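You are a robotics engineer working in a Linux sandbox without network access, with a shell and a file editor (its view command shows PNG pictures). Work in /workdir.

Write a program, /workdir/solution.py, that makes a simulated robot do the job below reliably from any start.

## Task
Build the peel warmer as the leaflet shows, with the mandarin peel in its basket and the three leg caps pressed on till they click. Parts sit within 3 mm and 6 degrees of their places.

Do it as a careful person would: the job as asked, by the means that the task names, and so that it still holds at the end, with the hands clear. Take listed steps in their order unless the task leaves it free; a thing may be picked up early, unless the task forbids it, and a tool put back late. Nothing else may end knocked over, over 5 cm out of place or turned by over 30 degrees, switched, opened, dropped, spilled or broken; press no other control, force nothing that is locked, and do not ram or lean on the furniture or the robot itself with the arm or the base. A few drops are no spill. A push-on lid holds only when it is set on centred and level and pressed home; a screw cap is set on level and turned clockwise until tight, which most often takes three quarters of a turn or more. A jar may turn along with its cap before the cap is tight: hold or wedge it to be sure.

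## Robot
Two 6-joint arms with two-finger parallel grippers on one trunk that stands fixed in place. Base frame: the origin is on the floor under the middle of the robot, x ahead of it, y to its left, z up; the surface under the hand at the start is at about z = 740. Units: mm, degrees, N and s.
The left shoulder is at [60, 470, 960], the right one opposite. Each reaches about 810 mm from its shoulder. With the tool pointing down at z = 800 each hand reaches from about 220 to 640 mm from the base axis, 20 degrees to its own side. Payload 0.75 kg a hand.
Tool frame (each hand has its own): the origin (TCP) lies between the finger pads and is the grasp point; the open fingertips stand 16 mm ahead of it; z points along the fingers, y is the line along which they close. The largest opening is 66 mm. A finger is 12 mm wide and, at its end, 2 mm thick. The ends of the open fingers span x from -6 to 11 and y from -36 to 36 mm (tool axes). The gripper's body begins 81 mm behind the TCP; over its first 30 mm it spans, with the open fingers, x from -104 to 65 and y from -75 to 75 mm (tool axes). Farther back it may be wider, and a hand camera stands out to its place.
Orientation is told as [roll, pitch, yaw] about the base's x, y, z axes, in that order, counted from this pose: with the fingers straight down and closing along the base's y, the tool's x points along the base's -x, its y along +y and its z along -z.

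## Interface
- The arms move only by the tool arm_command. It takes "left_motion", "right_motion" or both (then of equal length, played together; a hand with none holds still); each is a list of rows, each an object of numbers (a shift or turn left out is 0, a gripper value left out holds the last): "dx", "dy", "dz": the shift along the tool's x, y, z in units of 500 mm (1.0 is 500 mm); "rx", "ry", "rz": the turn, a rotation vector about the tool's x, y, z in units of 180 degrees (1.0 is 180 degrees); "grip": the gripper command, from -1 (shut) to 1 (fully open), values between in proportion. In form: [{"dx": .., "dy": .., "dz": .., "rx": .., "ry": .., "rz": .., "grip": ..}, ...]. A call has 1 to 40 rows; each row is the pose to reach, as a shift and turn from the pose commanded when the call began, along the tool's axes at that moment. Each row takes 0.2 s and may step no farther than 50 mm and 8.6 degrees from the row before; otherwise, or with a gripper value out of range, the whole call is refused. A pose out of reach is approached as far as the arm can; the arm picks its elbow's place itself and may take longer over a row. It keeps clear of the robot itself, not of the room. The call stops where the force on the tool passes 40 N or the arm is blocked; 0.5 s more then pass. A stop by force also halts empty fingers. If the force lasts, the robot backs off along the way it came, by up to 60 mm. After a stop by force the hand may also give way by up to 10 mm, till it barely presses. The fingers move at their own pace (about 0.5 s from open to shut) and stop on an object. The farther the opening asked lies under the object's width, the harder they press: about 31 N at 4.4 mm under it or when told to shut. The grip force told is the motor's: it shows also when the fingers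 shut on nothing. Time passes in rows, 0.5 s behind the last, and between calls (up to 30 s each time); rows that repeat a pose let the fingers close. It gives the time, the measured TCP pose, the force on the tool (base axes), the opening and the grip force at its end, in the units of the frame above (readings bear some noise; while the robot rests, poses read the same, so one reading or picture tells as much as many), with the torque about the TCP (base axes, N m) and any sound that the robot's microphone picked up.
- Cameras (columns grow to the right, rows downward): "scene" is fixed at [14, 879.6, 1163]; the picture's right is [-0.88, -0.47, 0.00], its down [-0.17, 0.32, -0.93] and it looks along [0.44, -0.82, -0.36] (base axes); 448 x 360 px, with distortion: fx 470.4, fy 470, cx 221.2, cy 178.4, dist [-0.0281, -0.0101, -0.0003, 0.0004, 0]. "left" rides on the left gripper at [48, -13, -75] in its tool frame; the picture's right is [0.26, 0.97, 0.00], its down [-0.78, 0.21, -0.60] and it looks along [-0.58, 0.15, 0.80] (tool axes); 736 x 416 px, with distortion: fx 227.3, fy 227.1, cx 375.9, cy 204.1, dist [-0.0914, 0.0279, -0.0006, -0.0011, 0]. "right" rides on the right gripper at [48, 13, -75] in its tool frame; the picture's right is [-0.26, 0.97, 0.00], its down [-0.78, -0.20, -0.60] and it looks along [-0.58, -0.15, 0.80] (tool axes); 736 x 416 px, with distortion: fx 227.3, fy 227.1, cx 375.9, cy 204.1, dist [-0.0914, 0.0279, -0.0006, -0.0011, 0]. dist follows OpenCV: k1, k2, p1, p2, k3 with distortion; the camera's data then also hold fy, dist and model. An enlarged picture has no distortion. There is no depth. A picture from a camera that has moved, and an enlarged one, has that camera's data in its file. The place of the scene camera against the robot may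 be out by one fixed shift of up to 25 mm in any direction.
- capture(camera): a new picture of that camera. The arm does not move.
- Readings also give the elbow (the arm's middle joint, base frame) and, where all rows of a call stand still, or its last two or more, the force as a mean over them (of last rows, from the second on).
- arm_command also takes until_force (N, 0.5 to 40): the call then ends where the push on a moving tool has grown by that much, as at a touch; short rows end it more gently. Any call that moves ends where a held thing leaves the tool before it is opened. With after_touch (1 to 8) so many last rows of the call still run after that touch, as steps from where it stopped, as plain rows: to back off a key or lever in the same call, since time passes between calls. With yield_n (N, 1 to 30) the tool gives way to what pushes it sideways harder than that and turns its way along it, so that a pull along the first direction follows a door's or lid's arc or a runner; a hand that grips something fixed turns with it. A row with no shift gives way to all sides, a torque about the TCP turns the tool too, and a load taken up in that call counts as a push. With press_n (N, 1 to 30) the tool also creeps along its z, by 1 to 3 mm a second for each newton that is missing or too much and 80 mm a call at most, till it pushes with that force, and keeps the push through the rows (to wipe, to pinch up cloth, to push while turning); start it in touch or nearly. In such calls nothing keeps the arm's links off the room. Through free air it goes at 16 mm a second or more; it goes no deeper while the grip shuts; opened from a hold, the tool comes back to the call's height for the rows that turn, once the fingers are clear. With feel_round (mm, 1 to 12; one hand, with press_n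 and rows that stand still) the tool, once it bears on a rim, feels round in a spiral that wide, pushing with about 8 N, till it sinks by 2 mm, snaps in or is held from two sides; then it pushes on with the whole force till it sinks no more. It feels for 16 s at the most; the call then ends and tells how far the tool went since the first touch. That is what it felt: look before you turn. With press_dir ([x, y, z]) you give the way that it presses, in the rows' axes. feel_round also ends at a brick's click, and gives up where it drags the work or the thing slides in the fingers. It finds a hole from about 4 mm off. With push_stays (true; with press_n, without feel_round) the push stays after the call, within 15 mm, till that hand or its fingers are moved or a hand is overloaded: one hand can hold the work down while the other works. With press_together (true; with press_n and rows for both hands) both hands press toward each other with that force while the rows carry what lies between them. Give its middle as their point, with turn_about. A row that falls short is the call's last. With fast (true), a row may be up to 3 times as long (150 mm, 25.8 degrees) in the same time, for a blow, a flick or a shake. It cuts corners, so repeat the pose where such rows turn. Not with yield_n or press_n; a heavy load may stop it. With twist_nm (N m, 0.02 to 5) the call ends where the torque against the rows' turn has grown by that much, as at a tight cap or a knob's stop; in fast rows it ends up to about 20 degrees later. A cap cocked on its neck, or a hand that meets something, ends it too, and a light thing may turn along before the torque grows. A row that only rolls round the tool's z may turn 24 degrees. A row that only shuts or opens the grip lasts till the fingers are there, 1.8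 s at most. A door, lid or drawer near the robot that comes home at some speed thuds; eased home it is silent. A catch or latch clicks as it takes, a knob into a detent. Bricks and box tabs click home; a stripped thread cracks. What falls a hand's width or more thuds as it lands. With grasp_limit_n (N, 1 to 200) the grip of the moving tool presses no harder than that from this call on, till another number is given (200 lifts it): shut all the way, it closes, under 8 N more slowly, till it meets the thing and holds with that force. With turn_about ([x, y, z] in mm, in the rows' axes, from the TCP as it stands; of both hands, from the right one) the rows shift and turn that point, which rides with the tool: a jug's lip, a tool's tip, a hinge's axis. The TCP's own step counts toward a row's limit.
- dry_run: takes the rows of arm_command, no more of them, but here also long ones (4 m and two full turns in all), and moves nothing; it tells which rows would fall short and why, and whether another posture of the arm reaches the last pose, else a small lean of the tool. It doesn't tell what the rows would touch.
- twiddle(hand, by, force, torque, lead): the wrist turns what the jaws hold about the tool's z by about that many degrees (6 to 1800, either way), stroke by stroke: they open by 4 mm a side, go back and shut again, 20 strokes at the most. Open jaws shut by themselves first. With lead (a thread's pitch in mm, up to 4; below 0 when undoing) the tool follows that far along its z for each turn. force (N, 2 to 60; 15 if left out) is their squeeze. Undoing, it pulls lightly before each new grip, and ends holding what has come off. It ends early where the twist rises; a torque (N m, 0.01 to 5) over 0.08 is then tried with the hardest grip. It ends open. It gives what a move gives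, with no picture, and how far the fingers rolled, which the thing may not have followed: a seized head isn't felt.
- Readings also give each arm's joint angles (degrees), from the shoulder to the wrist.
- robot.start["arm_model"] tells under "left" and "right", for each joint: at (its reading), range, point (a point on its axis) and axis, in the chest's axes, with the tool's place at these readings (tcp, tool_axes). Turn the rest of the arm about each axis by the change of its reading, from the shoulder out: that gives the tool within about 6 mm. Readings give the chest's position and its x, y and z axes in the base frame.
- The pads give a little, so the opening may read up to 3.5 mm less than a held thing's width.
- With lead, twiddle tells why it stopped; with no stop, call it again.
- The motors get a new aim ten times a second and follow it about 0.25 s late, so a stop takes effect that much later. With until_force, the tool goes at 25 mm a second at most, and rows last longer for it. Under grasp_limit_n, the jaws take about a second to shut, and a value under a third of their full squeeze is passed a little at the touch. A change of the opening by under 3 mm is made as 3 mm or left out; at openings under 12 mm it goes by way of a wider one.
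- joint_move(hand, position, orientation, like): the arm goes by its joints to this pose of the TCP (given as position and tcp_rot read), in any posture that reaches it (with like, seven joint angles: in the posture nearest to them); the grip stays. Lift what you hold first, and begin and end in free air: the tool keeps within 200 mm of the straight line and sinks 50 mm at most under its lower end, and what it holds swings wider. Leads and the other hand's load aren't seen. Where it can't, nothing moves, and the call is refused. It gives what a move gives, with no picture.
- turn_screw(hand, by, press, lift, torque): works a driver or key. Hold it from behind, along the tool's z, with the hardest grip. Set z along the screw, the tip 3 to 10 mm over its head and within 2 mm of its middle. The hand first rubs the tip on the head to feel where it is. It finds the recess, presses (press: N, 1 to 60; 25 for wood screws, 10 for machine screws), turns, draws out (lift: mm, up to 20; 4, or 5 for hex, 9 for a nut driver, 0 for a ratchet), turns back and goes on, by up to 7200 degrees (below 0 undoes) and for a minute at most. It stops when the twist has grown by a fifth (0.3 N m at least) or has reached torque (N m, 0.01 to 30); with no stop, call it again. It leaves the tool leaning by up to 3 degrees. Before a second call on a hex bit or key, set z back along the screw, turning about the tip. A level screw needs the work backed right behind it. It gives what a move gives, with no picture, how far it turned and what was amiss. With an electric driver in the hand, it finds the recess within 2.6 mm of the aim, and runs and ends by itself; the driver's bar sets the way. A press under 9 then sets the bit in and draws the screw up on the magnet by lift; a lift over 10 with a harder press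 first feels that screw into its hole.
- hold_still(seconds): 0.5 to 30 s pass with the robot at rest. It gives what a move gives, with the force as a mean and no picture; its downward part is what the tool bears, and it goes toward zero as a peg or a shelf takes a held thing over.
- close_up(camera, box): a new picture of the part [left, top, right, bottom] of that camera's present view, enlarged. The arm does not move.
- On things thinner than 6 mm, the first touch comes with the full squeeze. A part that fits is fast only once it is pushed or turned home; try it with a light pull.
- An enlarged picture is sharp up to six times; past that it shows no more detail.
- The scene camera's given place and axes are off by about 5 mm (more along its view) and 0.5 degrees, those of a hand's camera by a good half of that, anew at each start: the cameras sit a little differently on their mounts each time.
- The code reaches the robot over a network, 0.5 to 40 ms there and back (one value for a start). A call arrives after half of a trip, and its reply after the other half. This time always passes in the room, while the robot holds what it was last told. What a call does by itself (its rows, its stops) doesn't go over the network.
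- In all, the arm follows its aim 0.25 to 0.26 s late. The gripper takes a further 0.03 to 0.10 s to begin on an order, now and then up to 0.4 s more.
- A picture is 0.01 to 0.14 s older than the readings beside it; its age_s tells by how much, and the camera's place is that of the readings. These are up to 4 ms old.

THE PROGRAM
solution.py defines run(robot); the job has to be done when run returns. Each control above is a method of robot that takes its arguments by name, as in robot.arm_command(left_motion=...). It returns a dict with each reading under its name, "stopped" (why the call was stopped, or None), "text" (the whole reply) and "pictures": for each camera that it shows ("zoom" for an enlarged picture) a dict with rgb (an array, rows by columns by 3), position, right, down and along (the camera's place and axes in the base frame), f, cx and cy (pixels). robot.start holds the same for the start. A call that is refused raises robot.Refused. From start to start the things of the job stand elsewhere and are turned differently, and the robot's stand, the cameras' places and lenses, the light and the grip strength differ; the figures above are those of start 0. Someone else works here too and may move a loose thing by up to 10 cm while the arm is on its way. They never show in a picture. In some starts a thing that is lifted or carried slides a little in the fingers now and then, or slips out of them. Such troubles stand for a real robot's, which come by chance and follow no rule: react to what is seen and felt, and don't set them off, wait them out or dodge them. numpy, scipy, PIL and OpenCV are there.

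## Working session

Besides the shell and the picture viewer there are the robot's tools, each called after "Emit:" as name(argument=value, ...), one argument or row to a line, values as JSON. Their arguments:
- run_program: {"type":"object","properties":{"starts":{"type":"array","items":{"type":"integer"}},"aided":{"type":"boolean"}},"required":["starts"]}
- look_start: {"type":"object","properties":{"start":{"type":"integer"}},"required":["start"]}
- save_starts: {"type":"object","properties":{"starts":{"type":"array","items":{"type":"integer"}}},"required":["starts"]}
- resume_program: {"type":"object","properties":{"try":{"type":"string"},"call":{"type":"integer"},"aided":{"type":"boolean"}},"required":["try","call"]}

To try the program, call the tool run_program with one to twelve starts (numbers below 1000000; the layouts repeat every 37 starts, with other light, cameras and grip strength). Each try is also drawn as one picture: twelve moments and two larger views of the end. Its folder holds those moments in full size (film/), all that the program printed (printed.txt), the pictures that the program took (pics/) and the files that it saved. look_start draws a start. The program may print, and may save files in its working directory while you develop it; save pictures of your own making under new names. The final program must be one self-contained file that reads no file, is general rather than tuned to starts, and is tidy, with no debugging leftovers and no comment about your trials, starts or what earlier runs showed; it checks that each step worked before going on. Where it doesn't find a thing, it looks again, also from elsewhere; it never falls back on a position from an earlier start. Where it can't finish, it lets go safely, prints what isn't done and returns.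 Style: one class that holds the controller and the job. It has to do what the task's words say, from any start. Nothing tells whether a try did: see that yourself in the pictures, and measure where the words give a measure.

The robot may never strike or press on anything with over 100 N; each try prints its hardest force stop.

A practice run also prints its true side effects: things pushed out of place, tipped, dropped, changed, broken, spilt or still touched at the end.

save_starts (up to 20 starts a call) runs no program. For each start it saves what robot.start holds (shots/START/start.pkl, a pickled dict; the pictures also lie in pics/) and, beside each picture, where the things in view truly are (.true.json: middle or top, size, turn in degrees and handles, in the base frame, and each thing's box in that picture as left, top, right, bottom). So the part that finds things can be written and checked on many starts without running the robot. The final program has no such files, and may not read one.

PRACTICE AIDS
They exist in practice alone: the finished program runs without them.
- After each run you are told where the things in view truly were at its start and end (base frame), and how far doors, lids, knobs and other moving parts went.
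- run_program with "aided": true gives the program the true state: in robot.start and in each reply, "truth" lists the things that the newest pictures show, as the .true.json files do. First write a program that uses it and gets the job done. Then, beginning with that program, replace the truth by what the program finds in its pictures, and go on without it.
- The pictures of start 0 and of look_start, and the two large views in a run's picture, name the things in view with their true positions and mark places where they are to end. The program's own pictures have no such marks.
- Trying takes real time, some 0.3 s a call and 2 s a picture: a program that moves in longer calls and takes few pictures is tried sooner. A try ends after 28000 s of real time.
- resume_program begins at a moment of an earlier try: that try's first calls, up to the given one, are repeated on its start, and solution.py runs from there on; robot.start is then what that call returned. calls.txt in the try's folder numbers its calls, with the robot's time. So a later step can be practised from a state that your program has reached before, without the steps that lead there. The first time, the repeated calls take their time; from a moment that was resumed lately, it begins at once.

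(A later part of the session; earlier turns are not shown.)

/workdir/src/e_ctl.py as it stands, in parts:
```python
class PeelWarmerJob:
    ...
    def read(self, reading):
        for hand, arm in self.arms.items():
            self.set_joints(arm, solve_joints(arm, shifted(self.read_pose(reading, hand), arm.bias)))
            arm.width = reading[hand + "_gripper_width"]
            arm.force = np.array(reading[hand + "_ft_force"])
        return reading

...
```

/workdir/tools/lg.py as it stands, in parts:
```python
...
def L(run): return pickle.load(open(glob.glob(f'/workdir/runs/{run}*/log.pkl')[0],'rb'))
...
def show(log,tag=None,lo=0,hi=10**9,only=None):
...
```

```bash
cd /workdir && cat src/f_look.py src/f_plan.py
```

```text
    # ---- Looking

    def photo(self, arm, point=None, radius=None):
        """A view from a hand's camera, enlarged around a point if one is given."""
        if point is None:
            picture = self.robot.capture(camera=arm.hand)["pictures"][arm.hand]
        else:
            box = zoom_box(self.robot.start["pictures"][arm.hand], camera_at(arm, arm.q, arm.trim), point, radius)
            picture = self.robot.close_up(camera=arm.hand, box=box)["pictures"]["zoom"]
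        q = solve_joints(arm, self.picture_pose(picture) @ inverse(arm.mount))
        arm.bias += 0.15 * np.clip((forward(arm, q) - forward(arm, arm.q))[:3, 3], -1, 1)
        view = make_view(picture, camera_at(arm, q, arm.trim), finger_hulls(tool_at(arm, q), arm.width))
        view.q = q
        self.set_joints(arm, q)
        return view

    def adjust(self):
        """Fit both arms' joint offsets, sag and camera mounts, and the table's height, to all sightings of the base."""
        spread = np.r_[np.tile(TRIM_SPREAD, 2), 5.0, 1e3, 1e3, 1e3]
        prior = np.r_[np.zeros(32), 740.0, self.base.frame[:2, 3], heading(self.base.frame)]

        def misfit(x):
            trims, base = dict(left=x[:16], right=x[16:32]), pose([x[33], x[34], x[32]], about_z(x[35]))
            errors = []
            for arm, q, seen in self.sightings:
                frame = camera_at(arm, q, trims[arm.hand]) @ seen
                errors.append(twist_to(nearest_third(base, frame), frame) / SIGHTING_SPREAD)
            errors = np.ravel(errors)
            return np.r_[errors / (1 + (errors / 3) ** 2) ** 0.25, (x - prior) / spread]

        start = np.r_[self.arms["left"].trim, self.arms["right"].trim, self.table, prior[33:]]
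        fit = least_squares(misfit, start, x_scale=np.minimum(spread, 5), max_nfev=15)
        self.arms["left"].trim, self.arms["right"].trim, self.table = fit.x[:16], fit.x[16:32], fit.x[32]
        self.base.frame = pose([fit.x[33], fit.x[34], self.table], about_z(fit.x[35]))
        return fit.fun[:-36].reshape(-1, 6)

    def find_fingers(self, arm):
        """Measure where the camera sits against its own fingers."""
        view = self.photo(arm, apply(tool_at(arm, arm.q), 5 * EZ), 32)
        view.frame, view.fingers = arm.eye, ()
        wire = finger_wire(arm.opening, arm.eye[:3, 3])
        trials = search(view, wire, [pose(depth * EZ) for depth in (-5, 0, 5)], 13, keep=3)
        fit = max((refine([view], wire, trial, (5, 0.5), blur=WIDE_BLUR) for trial in trials), key=lambda f: f.found)
        if fit.found > 0.55:
            arm.eye = inverse(fit.frame) @ arm.eye
        return fit.found > 0.55

    def others(self, thing):
        return [other for other in self.things if other is not thing]

    def close_look(self, arm, thing, margin=12):
        """A view enlarged around a thing. The ragged peel is best fitted in a coarse one."""
        size = np.hypot(thing.solid.radius, thing.solid.height / 2)
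        return self.photo(arm, middle_of(thing), size * (3 if thing.kind == "peel" else 1) + margin)

    def track(self, arm, thing, slack=(3, 3), reach=12):
        """Measure the pose of a thing that is about where it is thought to be. Tells whether it was there."""
        body, others = thing, self.others(thing)
        if thing is self.base:
            body, others = self.assembly, [other for other in others if other.kind == "stand" or other.home is None]
        view = self.close_look(arm, body)
        fit = refine([view], body.solid, thing.frame, slack, others, (14,) + WIDE_BLUR)
        if fit.found < 1.4 * FOUND:
            trials = [thing.frame]
            if thing is arm.held:
                tool = tool_at(arm, arm.q) @ pose(PAD * EZ)
                trials = [tool @ pose(rotation=about_y(a)) @ inverse(tool) @ thing.frame for a in np.arange(-6, 7) * 0.1]
            for trial in search(view, body.solid, trials, reach, others, keep=3):
                fit = max(fit, refine([view], body.solid, trial, slack, others, WIDE_BLUR), key=lambda f: f.found)
        if fit.found < FOUND or fit.count < 20:
            return False
        thing.frame = fit.frame
        if thing is arm.held:
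            thing.grip = inverse(tool_at(arm, arm.q)) @ fit.frame
        if thing is self.base:
            self.move_base(fit.frame)
        return True

    def move_base(self, frame):
        self.base.frame = frame
        for thing in self.parts:
            if thing.home is not None:
                thing.frame = frame @ thing.home

    # ---- Finding things

    def overview(self, arm):
        """A wide view with its materials, the table's part of it, and the places on the table that it shows well."""
        view = self.photo(arm)
        places = GRID[::2, ::2].reshape(-1, 3) + self.table * EZ
        wood = wood_colour(view, places)
        arm.wood = arm.wood if wood is None else wood
        if arm.wood is None:
            raise RuntimeError("the table is not in view")
        view.materials = material_maps(view, arm.wood)
        view.floor = view.materials["wood"] + view.materials["board"]
        view.table = table_mask(view.floor)
        pixels, seen = in_the_clear(view, places)
        near = np.linalg.norm(places - view.frame[:3, 3], axis=1) < 1.45 * (view.frame[2, 3] - self.table) + 30
        view.places = places[seen & near][sample(view.table, pixels[seen & near][None])[0] > 0.5]
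        return view

    def map_ground(self, view):
        """Note where a view shows bare table, where boards, and where the foot of the leaflet."""
        pixels, seen = in_the_clear(view, GRID + self.table * EZ)
        seen &= np.linalg.norm(GRID + self.table * EZ - view.frame[:3, 3], axis=2) < 1.5 * (view.frame[2, 3] - self.table)
        board = sample(view.materials["board"], project(view, GRID + (self.table + BOARD) * EZ)[0]) > 0.5
        wood = sample(view.materials["wood"], pixels) > 0.5
        self.ground[seen] = np.where(board, BOARD, np.where(wood, 0, np.nan))[seen]
        white = np.uint8(seen & (sample(view.materials["white"] * view.table, pixels) > 0.5))
        white[GRID[..., 0] < self.base.frame[0, 3] + self.base.solid.radius] = 0
        count, labels, stats, _ = cv2.connectedComponentsWithStats(cv2.morphologyEx(white, cv2.MORPH_OPEN, np.ones((3, 3))))
        for label in 1 + np.flatnonzero((stats[1:, 4] * CELL ** 2 > 4000) & (stats[1:, 2] * CELL > 110)):
            paper = GRID[labels == label]
            foot = paper[paper[:, 0] < paper[:, 0].min() + 30]
            x, right, left = self.leaflet or (np.inf, np.inf, -np.inf)
            if foot[:, 0].min() < x + 30 and abs(np.median(foot[:, 1]) - self.base.frame[1, 3]) < 250:
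                self.leaflet = min(x, foot[:, 0].min()), min(right, foot[:, 1].min()), max(left, foot[:, 1].max())

    def candidates(self, view, thing):
        """The likeliest places for the middle of a missing part, by its colour and size."""
        chances, free = sum(view.materials[name] for name in thing.materials), view.floor.copy()
        for other in self.things:
            covered = silhouette(view, other)
            free[covered] = 1
            if other.kind == "stand" or thing.fallen and other.kind in ("base", "ring"):
                continue
            chances[covered] = 0
        lying = attitudes(thing.kind, True)[2][0][:9] if thing.kind == "leg" and thing.fallen else []
        found = []
        for rotation in [np.eye(3)] + lying:
            places = view.places + EZ * (BOARD / 2 + max(abs(rotation[2, 2]) * thing.solid.height / 2, 8))
            places = places[sample(cv2.blur(chances, (15, 15)), project(view, places)[0][None])[0] > 0.02 * (thing.kind != "ring") - 1e-6]
            for _ in range(3 if len(places) else 0):
                if not _:
                    scores = likeness(view, chances, free, thing.solid, rotation, places)
                found.append((scores.max(), places[scores.argmax()]))
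                scores[np.linalg.norm(places - found[-1][1], axis=1) < thing.solid.radius + 25] = 0
        found.sort(key=lambda candidate: -candidate[0])
        return [place for score, place in found[:3] if score > 0.1]

    def identify(self, arm, view, thing, middle):
        """Look closely at a place, and take the part to be there if its outline and its colour fit."""
        size = np.hypot(thing.solid.radius, thing.solid.height / 2)
        close = self.photo(arm, middle, size * (3 if thing.kind == "peel" else 1) + 20)
        fit = recognise(close, thing.kind, middle, 10 + 0.3 * size, self.others(thing), thing.fallen)
        if fit is None or fit.found < FOUND:
            return False
        lowest = apply(fit.frame, thing.solid.hull)[:, 2].min() - self.table
        share = self.colour_share(view, thing, fit.frame)[0]
        if not -12 < lowest < (175 if thing.fallen else 30) or share < 0.15:
            return False
        thing.frame, thing.share = fit.frame, share
        if thing.kind == "leg" and tilt_of(fit.frame) < 10 and not thing.fallen:
            self.stands = [stand for stand in self.stands if np.linalg.norm((stand.frame - fit.frame)[:2, 3]) > 30]
            self.stands.append(Record(kind="stand", solid=SHAPES["stand"], frame=pose([*fit.frame[:2, 3], self.table + BOARD])))
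        return True

    @staticmethod
    def colour_share(view, thing, frame):
        chances = sum(view.materials[name] for name in thing.materials)
        return np.ravel(coverage(view, chances, apply(frame, thing.solid.skin)[None]))

    def survey(self, arm, point, distances=(360, 400), turn_by=0, slope=0.35):
        """Look over the table round a point: map the ground, notice what has gone, and find what is missing."""
        if arm.opening:
            self.set_fingers(arm, 0)
        wanted = about_z(bearing(arm, point) + turn_by) @ unit([slope, 0, -1])
        self.go_look(arm, self.viewpoints(arm, point, distances), lambda o: o.strain + angle(o.sight, wanted) / 5)
        view = self.overview(arm)
        self.map_ground(view)
        loose = [thing for thing in self.parts if thing.home is None]
        for thing in loose:
            if thing.frame is not None and np.linalg.norm(thing.frame[:2, 3] - point[:2]) < 200:
                share, seen = self.colour_share(view, thing, thing.frame)
                if seen == 1 and share < 0.4 * thing.share and not self.identify(arm, view, thing, middle_of(thing)):
                    self.lose(thing)
        tried = set()
        for thing in sorted(loose, key=lambda thing: -thing.solid.radius):
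            if thing.frame is None and thing.kind not in tried:
                if not any(self.identify(arm, view, thing, place) for place in self.candidates(view, thing)):
                    tried.add(thing.kind)
        return view

    def lose(self, thing):
        thing.last, thing.frame = middle_of(thing), None

    def find(self, wanted):
        """Survey the table, first where the parts were last seen, until all of them are found."""
        spots = [(*thing.last[:2], turn_by) for thing in wanted if thing.last is not None for turn_by in (0, 50)]
        for row in SURVEY_SPOTS:
            spots += [(x, side * y, side * turn_by) for side in (1, -1) for x, y, turn_by in row]
        for x, y, turn_by in spots:
            if all(thing.frame is not None for thing in wanted):
                break
            point = np.array([x, y, self.table])
            self.survey(self.arm_for(point), point, turn_by=turn_by)
        return all(thing.frame is not None for thing in wanted)

    def inspect(self, thing):
        """Find a part if need be, and measure it and its neighbours from near by."""
        for turn_by in (0, 40, -40, 0):
            if thing.frame is None and not self.find([thing]):
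                break
            middle = middle_of(thing)
            arm = self.arm_for(middle)
            view = self.survey(arm, middle, (220, 250, 300), turn_by, slope=0.55)
            if thing.frame is None:
                continue
            for other in self.others(thing):
                if other.kind != "stand" and np.linalg.norm(middle_of(other) - middle) < 130 + other.solid.radius:
                    self.glance(view, other)
            if self.identify(arm, view, thing, middle_of(thing)):
                return
            if turn_by:
                self.lose(thing)
        thing.fallen = True
        raise RuntimeError("it is not to be seen")

    def glance(self, view, thing):
        """Correct the place of a loose thing by a wide view."""
        if thing.home is None:
            fit = refine([view], thing.solid, thing.frame, (3, 0.5), self.others(thing), (4, 3, 2, 1.3))
            if fit.found > 0.5 and fit.count > 15:
                thing.frame = fit.frame

    def find_base_again(self):
        """Look for the base, with all that is on it, round where it was."""
        body, middle = self.assembly, middle_of(self.assembly)
        for arm in sorted(self.arms.values(), key=lambda arm: np.linalg.norm(arm.shoulder - middle)):
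            self.set_fingers(arm, 0)
            self.go_look(arm, self.viewpoints(arm, middle, (300, 360)), lambda o: o.strain + 10 * o.sight[2] - o.distance / 50)
            view = self.photo(arm, middle, 190)
            trials = search(view, body.solid, [body.frame @ pose(rotation=about_z(a)) for a in range(-60, 60, 12)], 110)
            fit = max((refine([view], body.solid, trial, (15, 4), blur=WIDE_BLUR) for trial in trials),
                      key=lambda f: f.found, default=None)
            if fit is not None and fit.found > FOUND:
                self.base.last = None
                return self.move_base(fit.frame)
        raise RuntimeError("the base is not to be seen")

    def find_base(self, arm):
        """Look for the base before the arm's errors are known. Gives the view and the fit."""
        for x, y in ((490, 0), (400, 0), (580, 0), (490, 150), (490, -150)):
            point = np.array([x, y, self.table])
            self.go_look(arm, self.viewpoints(arm, point, (380,)), lambda o: o.strain + 5 * o.sight[2])
            self.base.frame = None
            for place in self.candidates(self.overview(arm), self.base):
                view = self.photo(arm, place, 130)
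                fit = recognise(view, "base", place, 30, depths=(0.92, 0.96, 1, 1.04, 1.08))
                if fit is not None and fit.found > 0.45:
                    return view, fit
        raise RuntimeError("the base is not to be seen")

    def calibrate(self, arm):
        """Sight the base from all round, to learn where the arm truly is. Tells whether the sightings agree."""
        view, fit = self.find_base(arm)
        self.base.frame, visited = pose([*fit.frame[:2, 3], self.table], about_z(heading(fit.frame))), []
        while True:
            visited.append(view.q)
            if fit is not None and fit.found > 0.45:
                self.sightings.append((arm, view.q, inverse(view.frame) @ fit.frame))
                errors = self.adjust()
            if len(visited) == 7:
                return sum(seen is arm for seen, *_ in self.sightings) >= 5 and np.abs(errors).max() < 4
            middle, lowest = middle_of(self.base), self.table + (210 if len(visited) < 2 else 150)
            options = self.viewpoints(arm, middle, (230, 280, 340), range(-40, 41, 20), range(10, 51, 10), (-50, 0, 50))
            self.go_look(arm, [o for o in options if o.tool[2, 3] > lowest and o.strain < 2.5], lambda o: o.strain - min(
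                np.linalg.norm(np.degrees(o.q - q) * [2, 2, 1, 1, 1, 0.4]) for q in visited) / 10)
            view = self.photo(arm, middle, 110)
            eye = view.frame[:3, 3]
            trials = search(view, self.base.solid, [shifted(self.base.frame, (middle - eye) * k) for k in (-0.03, 0, 0.03)], 30)
            fit = max((refine([view], self.base.solid, trial, (20, 10), blur=WIDE_BLUR) for trial in trials),
                      key=lambda f: f.found, default=None)

    def get_ready(self):
        for arm in self.arms.values():
            self.take_aim(arm)
        for arm in self.arms.values():
            self.park(arm)
        for arm in self.arms.values():
            self.set_fingers(arm, 40)
            for x, y in ((400, 470), (400, 600), (330, 0)):
                point = np.array([x, y * np.sign(arm.shoulder[1]), self.table])
                self.go_look(arm, self.viewpoints(arm, point, (380,)), lambda o: o.strain + 5 * o.sight[2])
                if self.find_fingers(arm):
                    break
            else:
                raise RuntimeError("the fingers are not to be seen")
            self.set_fingers(arm, 0)
        for _ in range(3):
            self.sightings = []
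            if all(self.calibrate(arm) for arm in self.arms.values()):
                return
        raise RuntimeError("the sightings of the base do not agree")

    # ---- Paths

    def ground_at(self, points):
        """The ground's height over the table; where it has not been seen, a board is assumed."""
        cells = np.round((points[:, :2] - GRID[0, 0, :2]) / CELL).astype(int)
        cells = np.clip(cells, 0, np.array(self.ground.shape) - 1)
        return np.nan_to_num(self.ground[cells[:, 0], cells[:, 1]], nan=BOARD)

    def gaps(self, tool, opening, held=None, skip=()):
        """The distances, up to 30 mm, from the hand and what it holds to the ground and to each thing."""
        points = np.concatenate([*both_fingers(FINGER, opening), BODY])
        if held is not None:
            points = np.r_[points, np.c_[apply(held.grip, held.solid.hull), np.zeros(len(held.solid.hull))]]
        points, margins = apply(tool, points[:, :3]), points[:, 3]
        height = points[:, 2] - self.table
        gaps = [30.0, (height - self.ground_at(points) - margins).min()]
        if self.leaflet is not None:
            foot, right, left = self.leaflet
            beside = np.maximum(right - points[:, 1], points[:, 1] - left)
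            gaps.append((np.maximum(foot + 0.55 * height - points[:, 0], beside) - margins).min())
        for thing in self.things:
            if thing is held or any(thing is other for other in skip):
                continue
            local, solid = apply(inverse(thing.frame), points), thing.solid
            rough = np.max([np.hypot(local[:, 0], local[:, 1]) - solid.radius, local[:, 2] - solid.height, -local[:, 2]], 0)
            near = rough - margins < 30
            if near.any():
                gaps.append((distance_to(solid, thing.frame, points[near]) - margins[near]).min())
        return np.minimum(gaps, 30)

    def clearance(self, arm, tool):
        return self.gaps(tool, max(arm.opening, arm.width), arm.held).min()

    def effort(self, arm, tool, opening, rise=0.0, skip=(), leeway=0.0):
        """How awkward and how crowded it is to bring the open fingers to a pose and away again."""
        postures = [joints_for(arm, way) for way in (tool, backed(tool, 60), shifted(tool, rise * EZ))]
        cost = max(strain(q) for q in postures)
        if cost > 10 or np.abs(postures[0] - postures[1]).max() > 0.9:
            return np.inf
        gaps = self.gaps(tool, opening, skip=skip) + leeway
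        if gaps.min() < 0.3 or any(self.gaps(backed(tool, d), opening, skip=skip).min() + leeway < 1 for d in (12, 30, 55)):
            return np.inf
        return cost + (8 / (gaps + 1) - 0.25).sum()

    def raised(self, arm, q, height):
        """The posture with the tool at least this high, drawn in toward the shoulder as far as that needs."""
        tool = tool_at(arm, q)
        if tool[2, 3] >= height:
            return q
        tool[2, 3] = height
        inward = unit((arm.shoulder - tool[:3, 3] + 200 * tool[:3, 2]) * [1, 1, 0])
        for distance in range(0, 200, 10):
            lifted = joints_for(arm, shifted(tool, distance * inward))
            if lifted[2] > min(q[2], np.radians(25)):
                break
        return np.clip(lifted, JOINT_LOW, JOINT_HIGH)

    def route(self, arm, goal):
        """Joint waypoints to a posture: up, across and down, as low as leaves room."""
        def room(q):
            return self.clearance(arm, tool_at(arm, q))

        def least(a, b):
            count = int(np.abs(b - a).max() / np.radians(3)) + 2
            return min(room(a + (b - a) * k / count) for k in range(1, count))

        wanted, best = min(20, room(arm.q) + 12, room(goal) + 12), (-np.inf, None)
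        for height in (0, *self.table + np.arange(60, 380, 30)):
            up, over = self.raised(arm, arm.q, height), self.raised(arm, goal, height)
            if height and up is arm.q and over is goal:
                continue
            gap = least(up, over)
            path = [q for q in (up, over) if q is not arm.q and q is not goal] + [goal]
            if gap >= wanted:
                return path
            best = max(best, (gap, path), key=lambda option: option[0])
        return best[1]

    def travel(self, arm, tool, rest=3):
        for other in self.arms.values():
            if other is not arm:
                self.park(other)
        self.drive(arm, self.route(arm, joints_for(arm, tool)), 30 if arm.held else 45, rest)

    def slide(self, arm, tool, pace=15.0, rest=1):
        """Move the fingers along a straight line to a pose."""
        start = tool_at(arm, arm.q)
        twist = twist_to(start, tool)
        count = int(np.linalg.norm(twist[:3]) / 20) + 1
        self.drive(arm, [joints_for(arm, nudged(start, twist * k / count)) for k in range(1, count + 1)], pace, rest)

    def park(self, arm):
        if not arm.parked:
            rest = pose([arm.shoulder[0] + 230, arm.shoulder[1], self.table + 300], TOOL_DOWN)
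            self.drive(arm, self.route(arm, joints_for(arm, rest)), rest=0)
            arm.parked = True

    def viewpoints(self, arm, point, distances, turns=range(-90, 91, 15), leans=range(-10, 51, 10), spins=(0,)):
        """Reachable poses from which the hand's camera sees a point clear of the fingers."""
        ray = arm.eye[:3, :3] @ unit([0, -0.5, 1])
        for distance, yaw, lean, spin in product(distances, turns, leans, spins):
            rotation = leaning(bearing(arm, point) + yaw, lean) @ about_z(spin)
            tool = pose(point - rotation @ (distance * ray + arm.eye[:3, 3]), rotation)
            q = joints_for(arm, tool)
            if strain(q) < 8:
                yield Record(tool=tool, q=q, sight=rotation @ ray, distance=distance, strain=strain(q))

    def go_look(self, arm, options, cost):
        """Go to the viewpoint of least cost that leaves the hand enough room."""
        for option in sorted(options, key=cost):
            if self.clearance(arm, option.tool) >= 28:
                return self.travel(arm, option.tool)
        raise RuntimeError("no place to look from")

    def arm_for(self, point):
        return min(self.arms.values(), key=lambda arm: np.linalg.norm(arm.shoulder - point))
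```

```bash
cd /workdir && cat src/a_geom.py src/b_vis.py src/c_tint.py
```

```text
from itertools import product
from types import SimpleNamespace as Record

import cv2
import numpy as np
from scipy.ndimage import distance_transform_edt
from scipy.optimize import least_squares
from scipy.spatial import ConvexHull
from scipy.spatial.transform import Rotation

EX, EY, EZ = np.eye(3)


def unit(v):
    v = np.asarray(v, float)
    return v / np.maximum(np.linalg.norm(v, axis=-1, keepdims=True), 1e-9)


def turn(vector):
    """Rotation matrix of a rotation vector (radians)."""
    return cv2.Rodrigues(np.asarray(vector, float))[0]


def turn_vector(matrix):
    return Rotation.from_matrix(matrix).as_rotvec()


def swing(a, b):
    """The shortest rotation that takes direction a to direction b."""
    axis = np.cross(unit(a), unit(b))
    if np.linalg.norm(axis) < 1e-9:
        axis = 1e-9 * np.cross(a, [0.3, 0.5, 0.8])
    return turn(axis / np.linalg.norm(axis) * np.radians(angle(a, b)))


def angle(a, b):
    return np.degrees(np.arccos(np.clip(unit(a) @ unit(b), -1, 1)))


def pose(position=(0, 0, 0), rotation=np.eye(3)):
    result = np.eye(4)
    result[:3, :3], result[:3, 3] = rotation, position
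    return result


def inverse(frame):
    return pose(-frame[:3, :3].T @ frame[:3, 3], frame[:3, :3].T)


def apply(frame, points):
    return np.asarray(points, float) @ frame[:3, :3].T + frame[:3, 3]


def shifted(frame, shift):
    return pose(frame[:3, 3] + shift, frame[:3, :3])


def nudged(frame, twist):
    """A frame shifted by twist[:3] and turned about its origin by twist[3:]."""
    return pose(frame[:3, 3] + twist[:3], turn(twist[3:]) @ frame[:3, :3])


def twist_to(start, goal):
    return np.r_[goal[:3, 3] - start[:3, 3], turn_vector(goal[:3, :3] @ start[:3, :3].T)]


def about_z(degrees):
    return turn(EZ * np.radians(degrees))


def angle_of(frame):
    return np.degrees(np.linalg.norm(turn_vector(frame[:3, :3])))


def heading(frame):
    return np.degrees(np.arctan2(frame[1, 0], frame[0, 0]))


def nearest_third(frame, other):
    """Of the three like-looking turns of a frame about its axis, the one nearest to another frame."""
    return frame @ pose(rotation=about_z(120 * np.round(heading(inverse(frame) @ other) / 120)))




WIDE_BLUR = (8, 5, 3, 2, 1.3, 1.0)


def shape(*lathes, clear=False):
    """A solid made of lathes: each is a list of axis places and a closed, anticlockwise
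    (radius, height) outline. A third number in a corner weighs its edge in pictures."""
    faces, corners = [], []
    for places, outline in lathes:
        points = np.array([p[:2] for p in outline], float)
        ahead = np.roll(points, -1, axis=0)
        normal = unit((ahead - points)[:, ::-1] * [1, -1])
        for place in places:
            for k, corner in enumerate(outline):
                if points[k, 0] > 0 or ahead[k, 0] > 0:
                    faces.append([*place, *points[k], *ahead[k], *normal[k]])
                if points[k, 0] > 0:
                    weight = corner[2] if len(corner) > 2 else 0.0
                    corners.append([*place, *points[k], *normal[k - 1], *normal[k], weight])
    faces = np.array(faces)
    radius = (np.hypot(faces[:, 0], faces[:, 1]) + faces[:, 2]).max()
    hull = [(x + r * np.cos(a), y + r * np.sin(a), z) for x, y, r, z, *_ in corners for a in np.arange(0, 6.2, 0.39)]
    return Record(faces=faces, corners=np.array(corners), hull=np.array(hull), skin=skin(faces), wire=None,
                  members=(), clear=clear, radius=radius, height=faces[:, 3].max())


def compound(members):
    """A solid made of other solids, each with its pose."""
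    return Record(members=members, radius=members[0][0].radius, height=max(at[2, 3] + solid.height for solid, at in members))


def skin(faces, count=40):
    """Points spread evenly over the top and the sides of a solid."""
    ox, oy, r0, z0, r1, z1 = faces[faces[:, 7] > -0.5].T[:6]
    area = np.r_[0, np.cumsum(np.hypot(r1 - r0, z1 - z0) * (r0 + r1))]
    share, k = np.modf(np.interp((np.arange(count) + 0.5) / count * area[-1], area, np.arange(len(area))))
    k, phi = k.astype(int), 2.4 * np.arange(count)
    r = r0[k] + share * (r1 - r0)[k]
    return np.c_[ox[k] + r * np.cos(phi), oy[k] + r * np.sin(phi), z0[k] + share * (z1 - z0)[k]]


def hidden_by_solid(solid, frame, points, eye):
    """Which points a solid hides from the eye: rays against the cones of its faces."""
    local = inverse(frame)
    points, eye = apply(local, points), apply(local, eye)
    length = np.linalg.norm(eye - points, axis=1)[:, None]
    ray = (eye - points) / length
    passing = np.linalg.norm(np.cross(ray, eye - EZ * solid.height / 2), axis=1) < np.hypot(solid.radius, solid.height / 2)
    points, length, ray = points[passing], length[passing], ray[passing]
    ox, oy, r0, z0, r1, z1 = solid.faces.T[:6]
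    dr, dz = r1 - r0, z1 - z0
    x, y, z = points[:, :1] - ox, points[:, 1:2] - oy, points[:, 2:] - z0
    vx, vy, vz = ray[:, :1], ray[:, 1:2], ray[:, 2:]
    edge = r0 * dz + z * dr
    a = (vx * vx + vy * vy) * dz * dz - (vz * dr) ** 2 + 1e-12
    b = (x * vx + y * vy) * dz * dz - edge * vz * dr
    c = (x * x + y * y) * dz * dz - edge * edge
    root = np.sqrt(np.maximum(b * b - a * c, 0))
    hidden = np.zeros(len(points), bool)
    for t in ((-b - root) / a, (-b + root) / a):
        u, w = np.hypot(x + t * vx, y + t * vy) - r0, z + t * vz
        along = (u * dr + w * dz) / (dr * dr + dz * dz)
        on_face = (np.abs(u * dz - w * dr) < 1e-3 * np.hypot(dr, dz)) & (along >= 0) & (along <= 1)
        hidden |= (on_face & (t > 0.8) & (t < length)).any(axis=1)
    passing[passing] = hidden
    return passing


def hidden_by_hull(planes, points, eye):
    """Which points a convex body (rows of n.x + d <= 0) hides from the eye."""
    start = points @ planes[:, :3].T + planes[:, 3]
    slope = (eye - points) @ planes[:, :3].T + 1e-12
    t = -start / slope
    enter = np.where(slope < 0, t, 0).max(axis=1)
    return np.maximum(enter, 0) < np.minimum(np.where(slope > 0, t, 1).min(axis=1), 1)


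def outline(solid, frame, eye, spacing):
    """Points, tangents and weights along the edges that a solid shows to the eye,
    in the solid's frame. Nothing of a clear solid hides its own edges."""
    if solid.wire:
        return solid.wire
    local_eye = apply(inverse(frame), eye)
    points, tangents, weights = [], [], []
    for ox, oy, r, z, ar, az, br, bz, crease in solid.corners:
        phi = np.linspace(0, 2 * np.pi, max(12, int(2 * np.pi * r / spacing)), endpoint=False)
        out = np.c_[np.cos(phi), np.sin(phi), 0 * phi]
        ring = out * r + [ox, oy, z]
        sight = local_eye - ring
        radial = (sight * out).sum(axis=1)
        first, second = ar * radial + az * sight[:, 2] > 0, br * radial + bz * sight[:, 2] > 0
        convex = ar * bz - az * br > 0
        weight = np.where(first != second, float(convex), crease * (first | solid.clear))
        points.append(ring)
        tangents.append(np.c_[-out[:, 1], out[:, 0], 0 * phi])
        weights.append(weight)
    for ox, oy, r0, z0, r1, z1, nr, nz in solid.faces[solid.faces[:, 6] > 0.05]:
        x, y, z = local_eye - [ox, oy, z0]
        cosine = (r0 - nz * z / nr) / max(np.hypot(x, y), 1e-6)
        count = int(round(np.hypot(r1 - r0, z1 - z0) / spacing))
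        if abs(cosine) < 1 and count:
            for phi in np.arctan2(y, x) + np.arccos(cosine) * np.array([-1, 1]):
                out = np.array([np.cos(phi), np.sin(phi), 0])
                step = out * (r1 - r0) + EZ * (z1 - z0)
                points.append(out * r0 + [ox, oy, z0] + (np.arange(count)[:, None] + 0.5) / count * step)
                tangents.append(np.tile(unit(step), (count, 1)))
                weights.append(np.ones(count))
    points, tangents, weights = (np.concatenate(x) for x in (points, tangents, weights))
    keep = weights > 0
    if not solid.clear:
        keep[keep] = ~hidden_by_solid(solid, np.eye(4), points[keep], local_eye)
    return points[keep], tangents[keep], weights[keep]


def project(view, points):
    """Pixels and depths of points in a view."""
    local = (np.asarray(points, float) - view.frame[:3, 3]) @ view.frame[:3, :3]
    depth = np.maximum(local[..., 2:], 1.0)
    return local[..., :2] / depth * view.f + view.centre, local[..., 2]


def inside(view, pixels, margin=3):
    size = np.array(view.rgb.shape[1::-1])
    return ((pixels > margin) & (pixels < size - 1 - margin)).all(axis=-1)


def visible_edges(view, solid, frame, spacing, others=()):
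    """The outline of a solid, less what lies outside the view or behind other things."""
    if solid.members:
        members = [Record(solid=member, at=at, frame=frame @ at) for member, at in solid.members]
        edges = []
        for member in members:
            points, tangents, weights = visible_edges(view, member.solid, member.frame, spacing,
                                                      [*others, *(m for m in members if m is not member)])
            edges.append((apply(member.at, points), tangents @ member.at[:3, :3].T, weights))
        return [np.concatenate(column) for column in zip(*edges)]
    eye = view.frame[:3, 3]
    points, tangents, weights = outline(solid, frame, eye, spacing)
    world = apply(frame, points)
    pixels, depth = project(view, world)
    keep = inside(view, pixels) & (depth > 20)
    for planes in view.fingers:
        keep &= ~hidden_by_hull(planes, world, eye)
    for other in others:
        if keep.any() and not other.solid.clear:
            keep[keep] = ~hidden_by_solid(other.solid, other.frame, world[keep], eye)
    return points[keep], tangents[keep], weights[keep]


def sample(image, pixels):
    pixels = pixels.astype(np.float32)
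    return cv2.remap(image, pixels[..., 0], pixels[..., 1], cv2.INTER_LINEAR, borderMode=cv2.BORDER_REPLICATE)


def edge_normals(view, world, tangents):
    pixels = project(view, world)[0]
    along = unit(project(view, world + 0.1 * tangents)[0] - pixels)
    return pixels, along[:, ::-1] * [1, -1]


def edge_peaks(view, pixels, normals, reach):
    """Offsets and strengths (0 to 1) of the colour steps on each point's normal."""
    offsets = np.arange(-reach - 2, reach + 3.0)
    line = pixels[:, None] + offsets[:, None] * normals[:, None]
    along = (normals[:, ::-1] * [1, -1])[:, None]
    strips = [sample(view.smooth, line + k * along) for k in (-2, -1, 0, 1, 2)]
    profile = np.mean(strips, axis=0)
    step = np.linalg.norm(profile[:, 2:] - profile[:, :-2], axis=2)
    sideways = np.linalg.norm(strips[3] + strips[4] - strips[0] - strips[1], axis=2)[:, 2:-2] / 3
    before, here, after = step[:, :-2], step[:, 1:-1], step[:, 2:]
    noise = view.noise * (profile[:, 2:-2].mean(axis=2) + 25)
    peak = (here > before) & (here >= after) & (here > 0.5 * noise)
    exact = offsets[2:-2] + 0.5 * (before - after) / np.minimum(before - 2 * here + after, -1e-9) * peak
    return exact, peak * here ** 2 / (here ** 2 + noise ** 2 + 9 * sideways ** 2)


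def twist_rows(view, world, origin, normals):
    """How far each point's picture moves along its normal with a twist about the origin."""
    pixels, depth = project(view, world)
    rays = (pixels - view.centre) / view.f
    pull = np.c_[normals, -(normals * rays).sum(axis=1)] @ view.frame[:3, :3].T * (view.f / depth)[:, None]
    return np.c_[pull, np.cross(world - origin, pull)]


def refine(views, solid, frame, slack, others=(), blur=(5, 3, 2, 1.3, 1.0)):
    """Fit a solid's pose to the edges in some views. Slack holds the spread (mm, degrees) that the
    starting pose is trusted to. Gives the pose, the share of edges found and the fit's information."""
    start, prior = frame, np.diag(1 / np.repeat([slack[0], np.radians(slack[1])], 3) ** 2)
    found, information, count = 0.0, prior, 0
    for sigma in blur:
        tracks = []
        for view in views:
            scale = view.f / np.linalg.norm(frame[:3, 3] - view.frame[:3, 3])
            points, tangents, weights = visible_edges(view, solid, frame, 5 / scale, others)
            if len(points) > 12:
                pixels, normals = edge_normals(view, apply(frame, points), tangents @ frame[:3, :3].T)
                tracks.append((view, points, weights, pixels, normals,
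                               *edge_peaks(view, pixels, normals, int(2.5 * sigma + 2))))
        if not tracks:
            return Record(frame=start, found=0.0, information=prior, count=0)
        for _ in range(4):
            information, gradient, hits, count = prior.copy(), prior @ twist_to(frame, start), 0.0, 0.0
            for view, points, weights, pixels, normals, offsets, strength in tracks:
                world = apply(frame, points)
                gaps = offsets - ((project(view, world)[0] - pixels) * normals).sum(axis=1)[:, None]
                match = strength * np.exp(-0.5 * (gaps / sigma) ** 2)
                total = match.sum(axis=1)
                trust = weights * total / (total + 0.25)
                rows = twist_rows(view, world, frame[:3, 3], normals)
                information += rows.T @ (rows * trust[:, None]) / (4 * sigma) ** 2
                gradient += rows.T @ (trust * (match * gaps).sum(axis=1) / (total + 1e-9)) / (4 * sigma) ** 2
                hits += weights @ match.max(axis=1)
                count += weights.sum()
            frame = nudged(frame, np.linalg.solve(information, gradient))
            found = hits / count
    return Record(frame=frame, found=found, information=information, count=count)


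def make_view(picture, frame, fingers=()):
    """A picture without distortion, ready for edge search."""
    rgb = np.ascontiguousarray(picture["rgb"])
    if "dist" in picture:
        lens = np.array([[picture["f"], 0, picture["cx"]], [0, picture["fy"], picture["cy"]], [0, 0, 1]])
        plain = lens.copy()
        plain[1, 1] = picture["f"]
        rgb = cv2.undistort(rgb, lens, np.asarray(picture["dist"]), None, plain)
    smooth = cv2.GaussianBlur(rgb.astype(np.float32), (0, 0), 0.8)
    tone = np.log(smooth + 25)
    grain = np.median(np.linalg.norm(tone[::4, 2::4] - tone[::4, :-2:4], axis=2))
    return Record(rgb=rgb, smooth=smooth, tone=tone, noise=max(0.025, 2.0 * grain), frame=frame, f=picture["f"],
                  centre=np.array([picture["cx"], picture["cy"]]), fingers=fingers)


def zoom_box(picture, camera, point, radius):
    """The part of a camera's wide picture that holds a ball."""
    centre = apply(inverse(camera), point)
    side = unit(np.cross(centre, EY))
    ring = [centre + radius * turn(unit(centre) * a) @ side for a in np.arange(12) * np.pi / 6]
    lens = np.array([[picture["f"], 0, picture["cx"]], [0, picture["fy"], picture["cy"]], [0, 0, 1]])
    pixels = cv2.projectPoints(np.array(ring), np.zeros(3), np.zeros(3), lens, np.asarray(picture["dist"]))[0][:, 0]
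    size = np.array(picture["rgb"].shape[1::-1], float)
    half = size / 2 * np.clip((np.ptp(pixels, axis=0) / size).max(), 1 / 6, 1)
    middle = np.clip((pixels.min(axis=0) + pixels.max(axis=0)) / 2, half, size - half)
    return [int(round(x)) for x in np.r_[middle - half, middle + half]]


def edge_maps(view, shrink, spread):
    """For eight directions, how well an edge with that normal lies near each pixel of a shrunk view."""
    tone = cv2.GaussianBlur(view.tone, (0, 0), 0.4 * shrink) if shrink > 1 else view.tone
    gx, gy = (cv2.Sobel(tone, cv2.CV_32F, *d, scale=0.25 * max(1, 0.6 * shrink)) for d in ((1, 0), (0, 1)))
    size = (tone.shape[1] // shrink, tone.shape[0] // shrink)
    xx, xy, yy = (cv2.resize(m.sum(axis=2)[:size[1] * shrink, :size[0] * shrink], size, interpolation=cv2.INTER_AREA)
                  for m in (gx * gx, gx * gy, gy * gy))
    power = xx + yy + 1e-9
    maps = []
    for phi in np.arange(8) * np.pi / 8:
        across = (xx * np.cos(phi) ** 2 + 2 * xy * np.cos(phi) * np.sin(phi) + yy * np.sin(phi) ** 2) / power
        match = (across ** 6 * power / (power + (2 * view.noise) ** 2)).astype(np.float32)
        maps.append(cv2.GaussianBlur(match, (0, 0), spread))
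    maps = np.array(maps)
    return maps - 0.7 * maps.mean(axis=0)


def search(view, solid, frames, reach, others=(), keep=4):
    """Slide each trial pose across the view by up to reach (mm) and give the best few places."""
    eye = view.frame[:3, 3]
    distance = np.linalg.norm(frames[0][:3, 3] - eye)
    shrink = int(np.clip(round(view.f / distance * solid.radius / 45), 1, 4))
    maps = edge_maps(view, shrink, 1.0)
    cell = shrink * distance / view.f
    half = int(reach / cell) + 1
    padded = np.pad(maps, ((0, 0), (half, half), (half, half)))
    results = []
    for frame in frames:
        points, tangents, weights = visible_edges(view, solid, frame, 3 * cell, others)
        if len(points) < 12:
            continue
        pixels, normals = edge_normals(view, apply(frame, points), tangents @ frame[:3, :3].T)
        bins = np.round(np.arctan2(normals[:, 1], normals[:, 0]) * 8 / np.pi).astype(int) % 8
        cells = np.minimum(((pixels + 0.5) / shrink).astype(int), np.array(maps.shape[:0:-1]) - 1)
        score = np.zeros((2 * half + 1, 2 * half + 1), np.float32)
        for (u, v), k, weight in zip(cells, bins, weights):
            score += weight * padded[k, v:v + 2 * half + 1, u:u + 2 * half + 1]
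        v, u = np.unravel_index(score.argmax(), score.shape)
        middle = apply(frame, EZ * solid.height / 2)
        pixel = project(view, middle)[0] + shrink * np.array([u - half, v - half])
        ray = view.frame[:3, :3] @ np.r_[(pixel - view.centre) / view.f, 1]
        results.append((score.max() / (weights.sum() + 10), shifted(frame, eye + ray * project(view, middle)[1] - middle)))
    return [frame for _, frame in sorted(results, key=lambda r: -r[0])[:keep]]

# Warmth, greenness and lightness against the table's wood (logarithmic): the mean, then the spread.
MATERIALS = {
    "wood": ((-0.02, 0.0, -0.05), (0.12, 0.03, 0.3)),
    "board": ((-1.05, -0.05, -0.25), (0.11, 0.03, 0.35)),
    "teal": ((-1.0, 0.2, -0.1), (0.2, 0.08, 0.35)),
    "white": ((-0.45, -0.03, 0.55), (0.1, 0.03, 0.2)),
    "grey": ((-0.55, -0.05, 0.0), (0.22, 0.04, 0.25)),
    "black": ((-0.55, -0.05, -0.7), (0.17, 0.035, 0.28)),
    "brass": ((0.2, 0.2, -0.6), (0.6, 0.14, 0.3)),
    "copper": ((0.6, -0.1, -0.25), (0.45, 0.06, 0.45)),
    "orange": ((1.2, 0.2, -0.2), (0.5, 0.22, 0.25)),
    "red": ((0.35, -0.42, -0.45), (0.25, 0.1, 0.25)),
}


def in_the_clear(view, points):
    """The pixels of some points, and which of them lie in the view clear of the shut gripper."""
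    pixels, depth = project(view, points)
    ray = (pixels - view.centre) / view.f
    return pixels, inside(view, pixels) & (depth > 50) & (ray[..., 1] < 0.3 * ray[..., 0] ** 2 - 0.27)


def wood_colour(view, table_points):
    pixels, seen = in_the_clear(view, table_points)
    colours = sample(view.smooth, pixels[seen][None, ::7])[0]
    warm = colours[:, 0] > 1.3 * colours[:, 2]
    return np.median(colours[warm], axis=0) if warm.sum() > 30 else None


def material_maps(view, wood):
    """For each material, how likely each pixel shows it."""
    red, green, blue = cv2.split(np.log(view.smooth / wood.astype(np.float32) + 0.1))
    traits = red - blue, green - (red + blue) / 2, (red + green + blue) / 3
    odds = {name: np.exp(-0.5 * sum(((t - m) / s) ** 2 for t, m, s in zip(traits, mean, spread))) / spread[0] / spread[1]
            for name, (mean, spread) in MATERIALS.items()}
    total = sum(odds.values()) + 1e-3
    return {name: chance / total for name, chance in odds.items()}


def table_mask(floor):
    """The table's part of a picture: the hull round its largest stretches of wood and board."""
    count, labels, stats, _ = cv2.connectedComponentsWithStats(cv2.dilate((floor > 0.6).astype(np.uint8), np.ones((7, 7))))
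    mask = np.zeros(floor.shape, np.float32)
    if count > 1:
        cv2.fillConvexPoly(mask, cv2.convexHull(cv2.findNonZero(np.uint8(labels == 1 + stats[1:, 4].argmax()))), 1)
    return mask


def silhouette(view, thing):
    """The pixels that a thing covers."""
    mask = np.zeros(view.rgb.shape[:2], np.uint8)
    pixels, depth = project(view, apply(thing.frame, thing.solid.hull))
    if depth.min() > 20:
        cv2.fillConvexPoly(mask, cv2.convexHull(np.round(pixels).astype(np.int32)), 1)
    return cv2.dilate(mask, np.ones((5, 5))) > 0


def coverage(view, chances, points):
    """The mean chance over each row of points, and the share of them that is in view."""
    pixels, seen = in_the_clear(view, points)
    return (sample(chances, pixels) * seen).sum(axis=1) / np.maximum(seen.sum(axis=1), 1), seen.mean(axis=1)


def likeness(view, chances, free, solid, rotation, places):
    """How much a solid, with free table round it, seems to have its middle at each place."""
    body = (solid.skin - EZ * solid.height / 2) @ rotation.T
    share, seen = coverage(view, chances, places[:, None] + body)
    phi = np.arange(16) * np.pi / 8
    around = (np.hypot(body[:, 0], body[:, 1]).max() + 12) * np.c_[np.cos(phi), np.sin(phi), 0 * phi]
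    around[:, 2] = body[:, 2].min()
    return share * coverage(view, free, places[:, None] + around)[0] ** 2 * (seen > 0.85)


def attitudes(kind, fallen=False):
    """The ways in which a part may rest, in groups, each with how far off (degrees) it may be:
    upright, aslant on an edge, on its side, upside down."""
    spins = [about_z(a) for a in (range(0, 120, 12) if kind in ("base", "ring") else [0])]

    def tipped(degrees, count):
        return [turn(about_z(a) @ EY * np.radians(degrees)) @ spin for a in np.arange(count) * 360 / count for spin in spins]

    if len(spins) > 1:
        return [(spins, 5)] + fallen * [(tipped(12, 5), 8)]
    aslant = [(tipped(12, 6) + tipped(25, 8), 6)] if fallen or kind not in ("leg", "cap") else []
    over = [(tipped(90, 18), 4), (tipped(180, 1), 1)] if fallen or kind == "cap" else []
    return [(spins, 2 if aslant else 0.5)] + aslant + over


def middle_of(thing):
    return apply(thing.frame, EZ * thing.solid.height / 2)


def tilt_of(frame):
    return angle(frame[:3, 2], EZ)


def cap_end_agrees(view, frame):
    """Whether the end of a cap that faces the view is dark if it is the hollow one, and light if it is the top."""
    solid = SHAPES["cap"]
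    facing = unit(view.frame[:3, 3] - frame[:3, 3]) @ frame[:3, 2]
    end = np.array([(0, 0, 0), (2, 0, 0), (-2, 0, 0), (0, 2, 0), (0, -2, 0)]) + EZ * solid.height * (facing > 0)
    end, body = (sample(view.smooth, project(view, apply(frame, p))[0][None])[0, :, 0] for p in (end, solid.skin))
    return abs(facing) < 0.45 or (end.mean() < 0.65 * np.percentile(body, 70)) == (facing < 0)


def recognise(view, kind, middle, reach, others=(), fallen=False, depths=(1,)):
    """The best fit of a part, at rest in any way, with its middle seen near a point."""
    solid, eye, fits = SHAPES[kind], view.frame[:3, 3], []
    for rotations, slack in attitudes(kind, fallen):
        trials = [pose(eye + (middle - eye) * depth - rotation[:, 2] * solid.height / 2, rotation)
                  for rotation in rotations for depth in depths]
        for trial in search(view, solid, trials, reach, others, keep=3):
            fit = refine([view], solid, trial, (6, slack), others, WIDE_BLUR)
            fit.merit = fit.found * fit.count ** 0.3 * (0.7 if kind == "cap" and not cap_end_agrees(view, fit.frame) else 1)
            fits.append(fit)
    return max(fits, key=lambda fit: fit.merit, default=None)
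```

```bash
cd /workdir && cat > scratch/s1.py <<'E'
exec(open('/workdir/tools/lg.py').read())
log=L('022_start9')
idx=[i for i,d in enumerate(log) if d['tag'].startswith('cap')]
print(idx[0],idx[-1])
p=[i for i in idx if 'put_on' in log[i]['stack']]
show(log,'cap',p[0],p[0]+42)
E
python3 scratch/s1.py; cat runs/022_start9/printed.txt | tail
```

```text
455 540
471 525 arm_c put_on/travel at[537.4 14.2 913.7] w16.8 F[-7.9 -9.7 -0.4]
472 0 close put_on/track cap True [537.8 14.3 904.9] ax[-0.6 -0.2] f0.63 n128 grip[5.4 -0.2 17.8] gax[-37.1 -0.1 -43.7]
473 0 close put_on/track base True [475.2 7.6 739.9] ax[0.2 -0.1] f0.62 n102
474 0 close put_on/track ring True [475.6 7.3 851.9] ax[0.2 -0.1] f0.71 n135
475 526 arm_c put_on/slide at[535.4 15.0 894.4] w16.8 F[1.4 1.2 2.0]
476 0 close put_on/track cap True [535.8 15.0 885.6] ax[0.4 -0.0] f0.60 n130 grip[5.5 -0.2 17.8] gax[-37.2 -0.1 -43.6]
477 0 close put_on/track base True [475.4 7.4 739.8] ax[0.3 -0.1] f0.62 n148
478 0 close put_on/track ring True [475.9 7.1 851.8] ax[0.3 -0.1] f0.73 n199
479 528 arm_c put_on/settle/steer miss[-0.7 0.1 -0.9] tz879.6 F[0.0 0.0 3.7]
480 0 close put_on/track cap True [536.7 14.8 878.8] ax[0.2 -0.0] f0.66 n130 grip[5.5 -0.1 17.7] gax[-37.1 -0.2 -43.6]
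481 0 close put_on/track base True [475.3 7.5 739.8] ax[0.3 -0.1] f0.66 n166
482 0 close put_on/track ring True [475.9 7.2 851.8] ax[0.3 -0.2] f0.71 n224
483 529 arm_c put_on/settle/steer miss[0.0 -0.1 1.2] tz874.5 F[1.0 1.0 2.8]
484 530 arm_c put_on/settle/steer miss[0.2 -0.5 -1.2] tz872.0 F[-1.2 -1.4 1.8]
485 531 arm_c put_on/settle/steer miss[0.3 -0.9 -2.0] tz872.0 F[-2.1 -3.5 2.3]
486 532 arm_c put_on/settle/steer miss[0.3 -1.0 -2.6] tz872.0 F[-4.1 -5.1 1.5]
487 533 arm_c put_on/settle/steer miss[0.3 0.6 -3.4] tz872.0 F[-3.2 -3.1 1.1]
488 534 arm_c put_on/settle/steer miss[0.2 -0.6 -3.8] tz872.0 F[-2.5 -3.6 0.4]
489 535 arm_c put_on/settle/steer miss[-0.2 0.5 -3.0] tz872.0 F[-1.7 -2.1 1.2]
490 536 arm_c put_on/settle/steer miss[-1.3 1.5 -3.6] tz872.0 F[0.8 2.0 1.4]
491 537 arm_c put_on/lower/steer miss[1.5 0.5 3.2] tz865.4 F[-0.5 0.4 2.2]
492 538 arm_c put_on/lower/steer miss[-1.7 -2.8 -6.2] tz868.6 F[-4.2 -4.6 0.8] push2.0
493 539 arm_c put_on/lower/steer miss[0.6 1.9 1.9] tz859.5 F[1.9 2.0 3.8]
494 540 arm_c put_on/lower/steer miss[-0.0 0.0 -0.3] tz861.4 F[-0.7 -0.3 6.2] push2.0
495 541 arm_c put_on/lower/steer miss[-0.2 -0.2 0.1] tz861.1 F[-3.1 -2.6 9.0] push2.0
496 542 arm_c put_on/lower/steer miss[-0.4 -0.4 0.1] tz861.2 F[2.5 3.9 10.8] push2.0
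497 542 arm_c put_on/lower/steer miss[-0.3 -0.1 -0.1] tz861.3 F[-0.2 -0.1 12.3] push2.0
498 544 arm_c put_on/press/steer miss[-0.4 -0.0 -1.2] tz861.2 F[-0.2 1.7 16.2] push4.0
499 545 arm_c put_on/press/steer miss[-0.4 0.0 -0.2] tz860.0 F[-2.0 -2.6 19.8] push4.0
500 546 arm_c put_on/press/steer miss[-0.4 0.2 -1.1] tz859.8 F[1.3 3.2 23.7] push4.0
501 547 arm_c put_on/press/steer miss[-0.8 -0.3 -0.0] tz858.7 F[-5.1 -5.2 26.7] push4.0
502 548 arm_c put_on/press/steer miss[0.2 0.6 -0.3] tz858.7 F[-2.0 -0.5 33.2] push4.0
503 549 arm_c put_on/let_go at[536.3 14.9 867.7] w16.8 F[6.5 7.3 4.8]
504 551 arm_c put_on/let_go at[536.2 14.8 868.1] w24.8 F[-2.8 -3.2 -1.3]
505 553 arm_c put_on/let_go/steer miss[0.8 -1.6 -3.8] tz871.8 F[9.7 12.0 -1.3]
506 555 arm_c put_on/let_go/slide at[501.9 -4.7 911.7] w24.8 F[8.3 9.4 -1.9]
507 0 close track base True [475.0 7.2 740.1] ax[0.2 -0.1] f0.68 n190
508 0 close track ring True [475.3 6.9 852.2] ax[0.2 -0.1] f0.70 n179
509 0 close track cap True [536.4 14.6 860.4] ax[0.1 0.0] f0.70 n178
510 557 arm_c inspect/survey at[289.3 472.3 1027.9] w0.0 F[-0.7 -0.1 -1.2]
511 561 arm_c inspect/survey/travel at[291.3 -469.9 1029.6] w24.8 F[5.7 0.5 1.7]
512 565 arm_c inspect/survey/travel at[464.3 88.1 1047.5] w0.0 F[-5.7 6.7 -2.3]
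513 0 captu inspect/survey
leg cap: not seated yet
leg cap: the base is not where it was
FAILED stopped in row 16 (left hand): the force on the tool passed its limit at 42 N (the readings are from after the stop); the commanded pose is now the measured one
cpu 63
```

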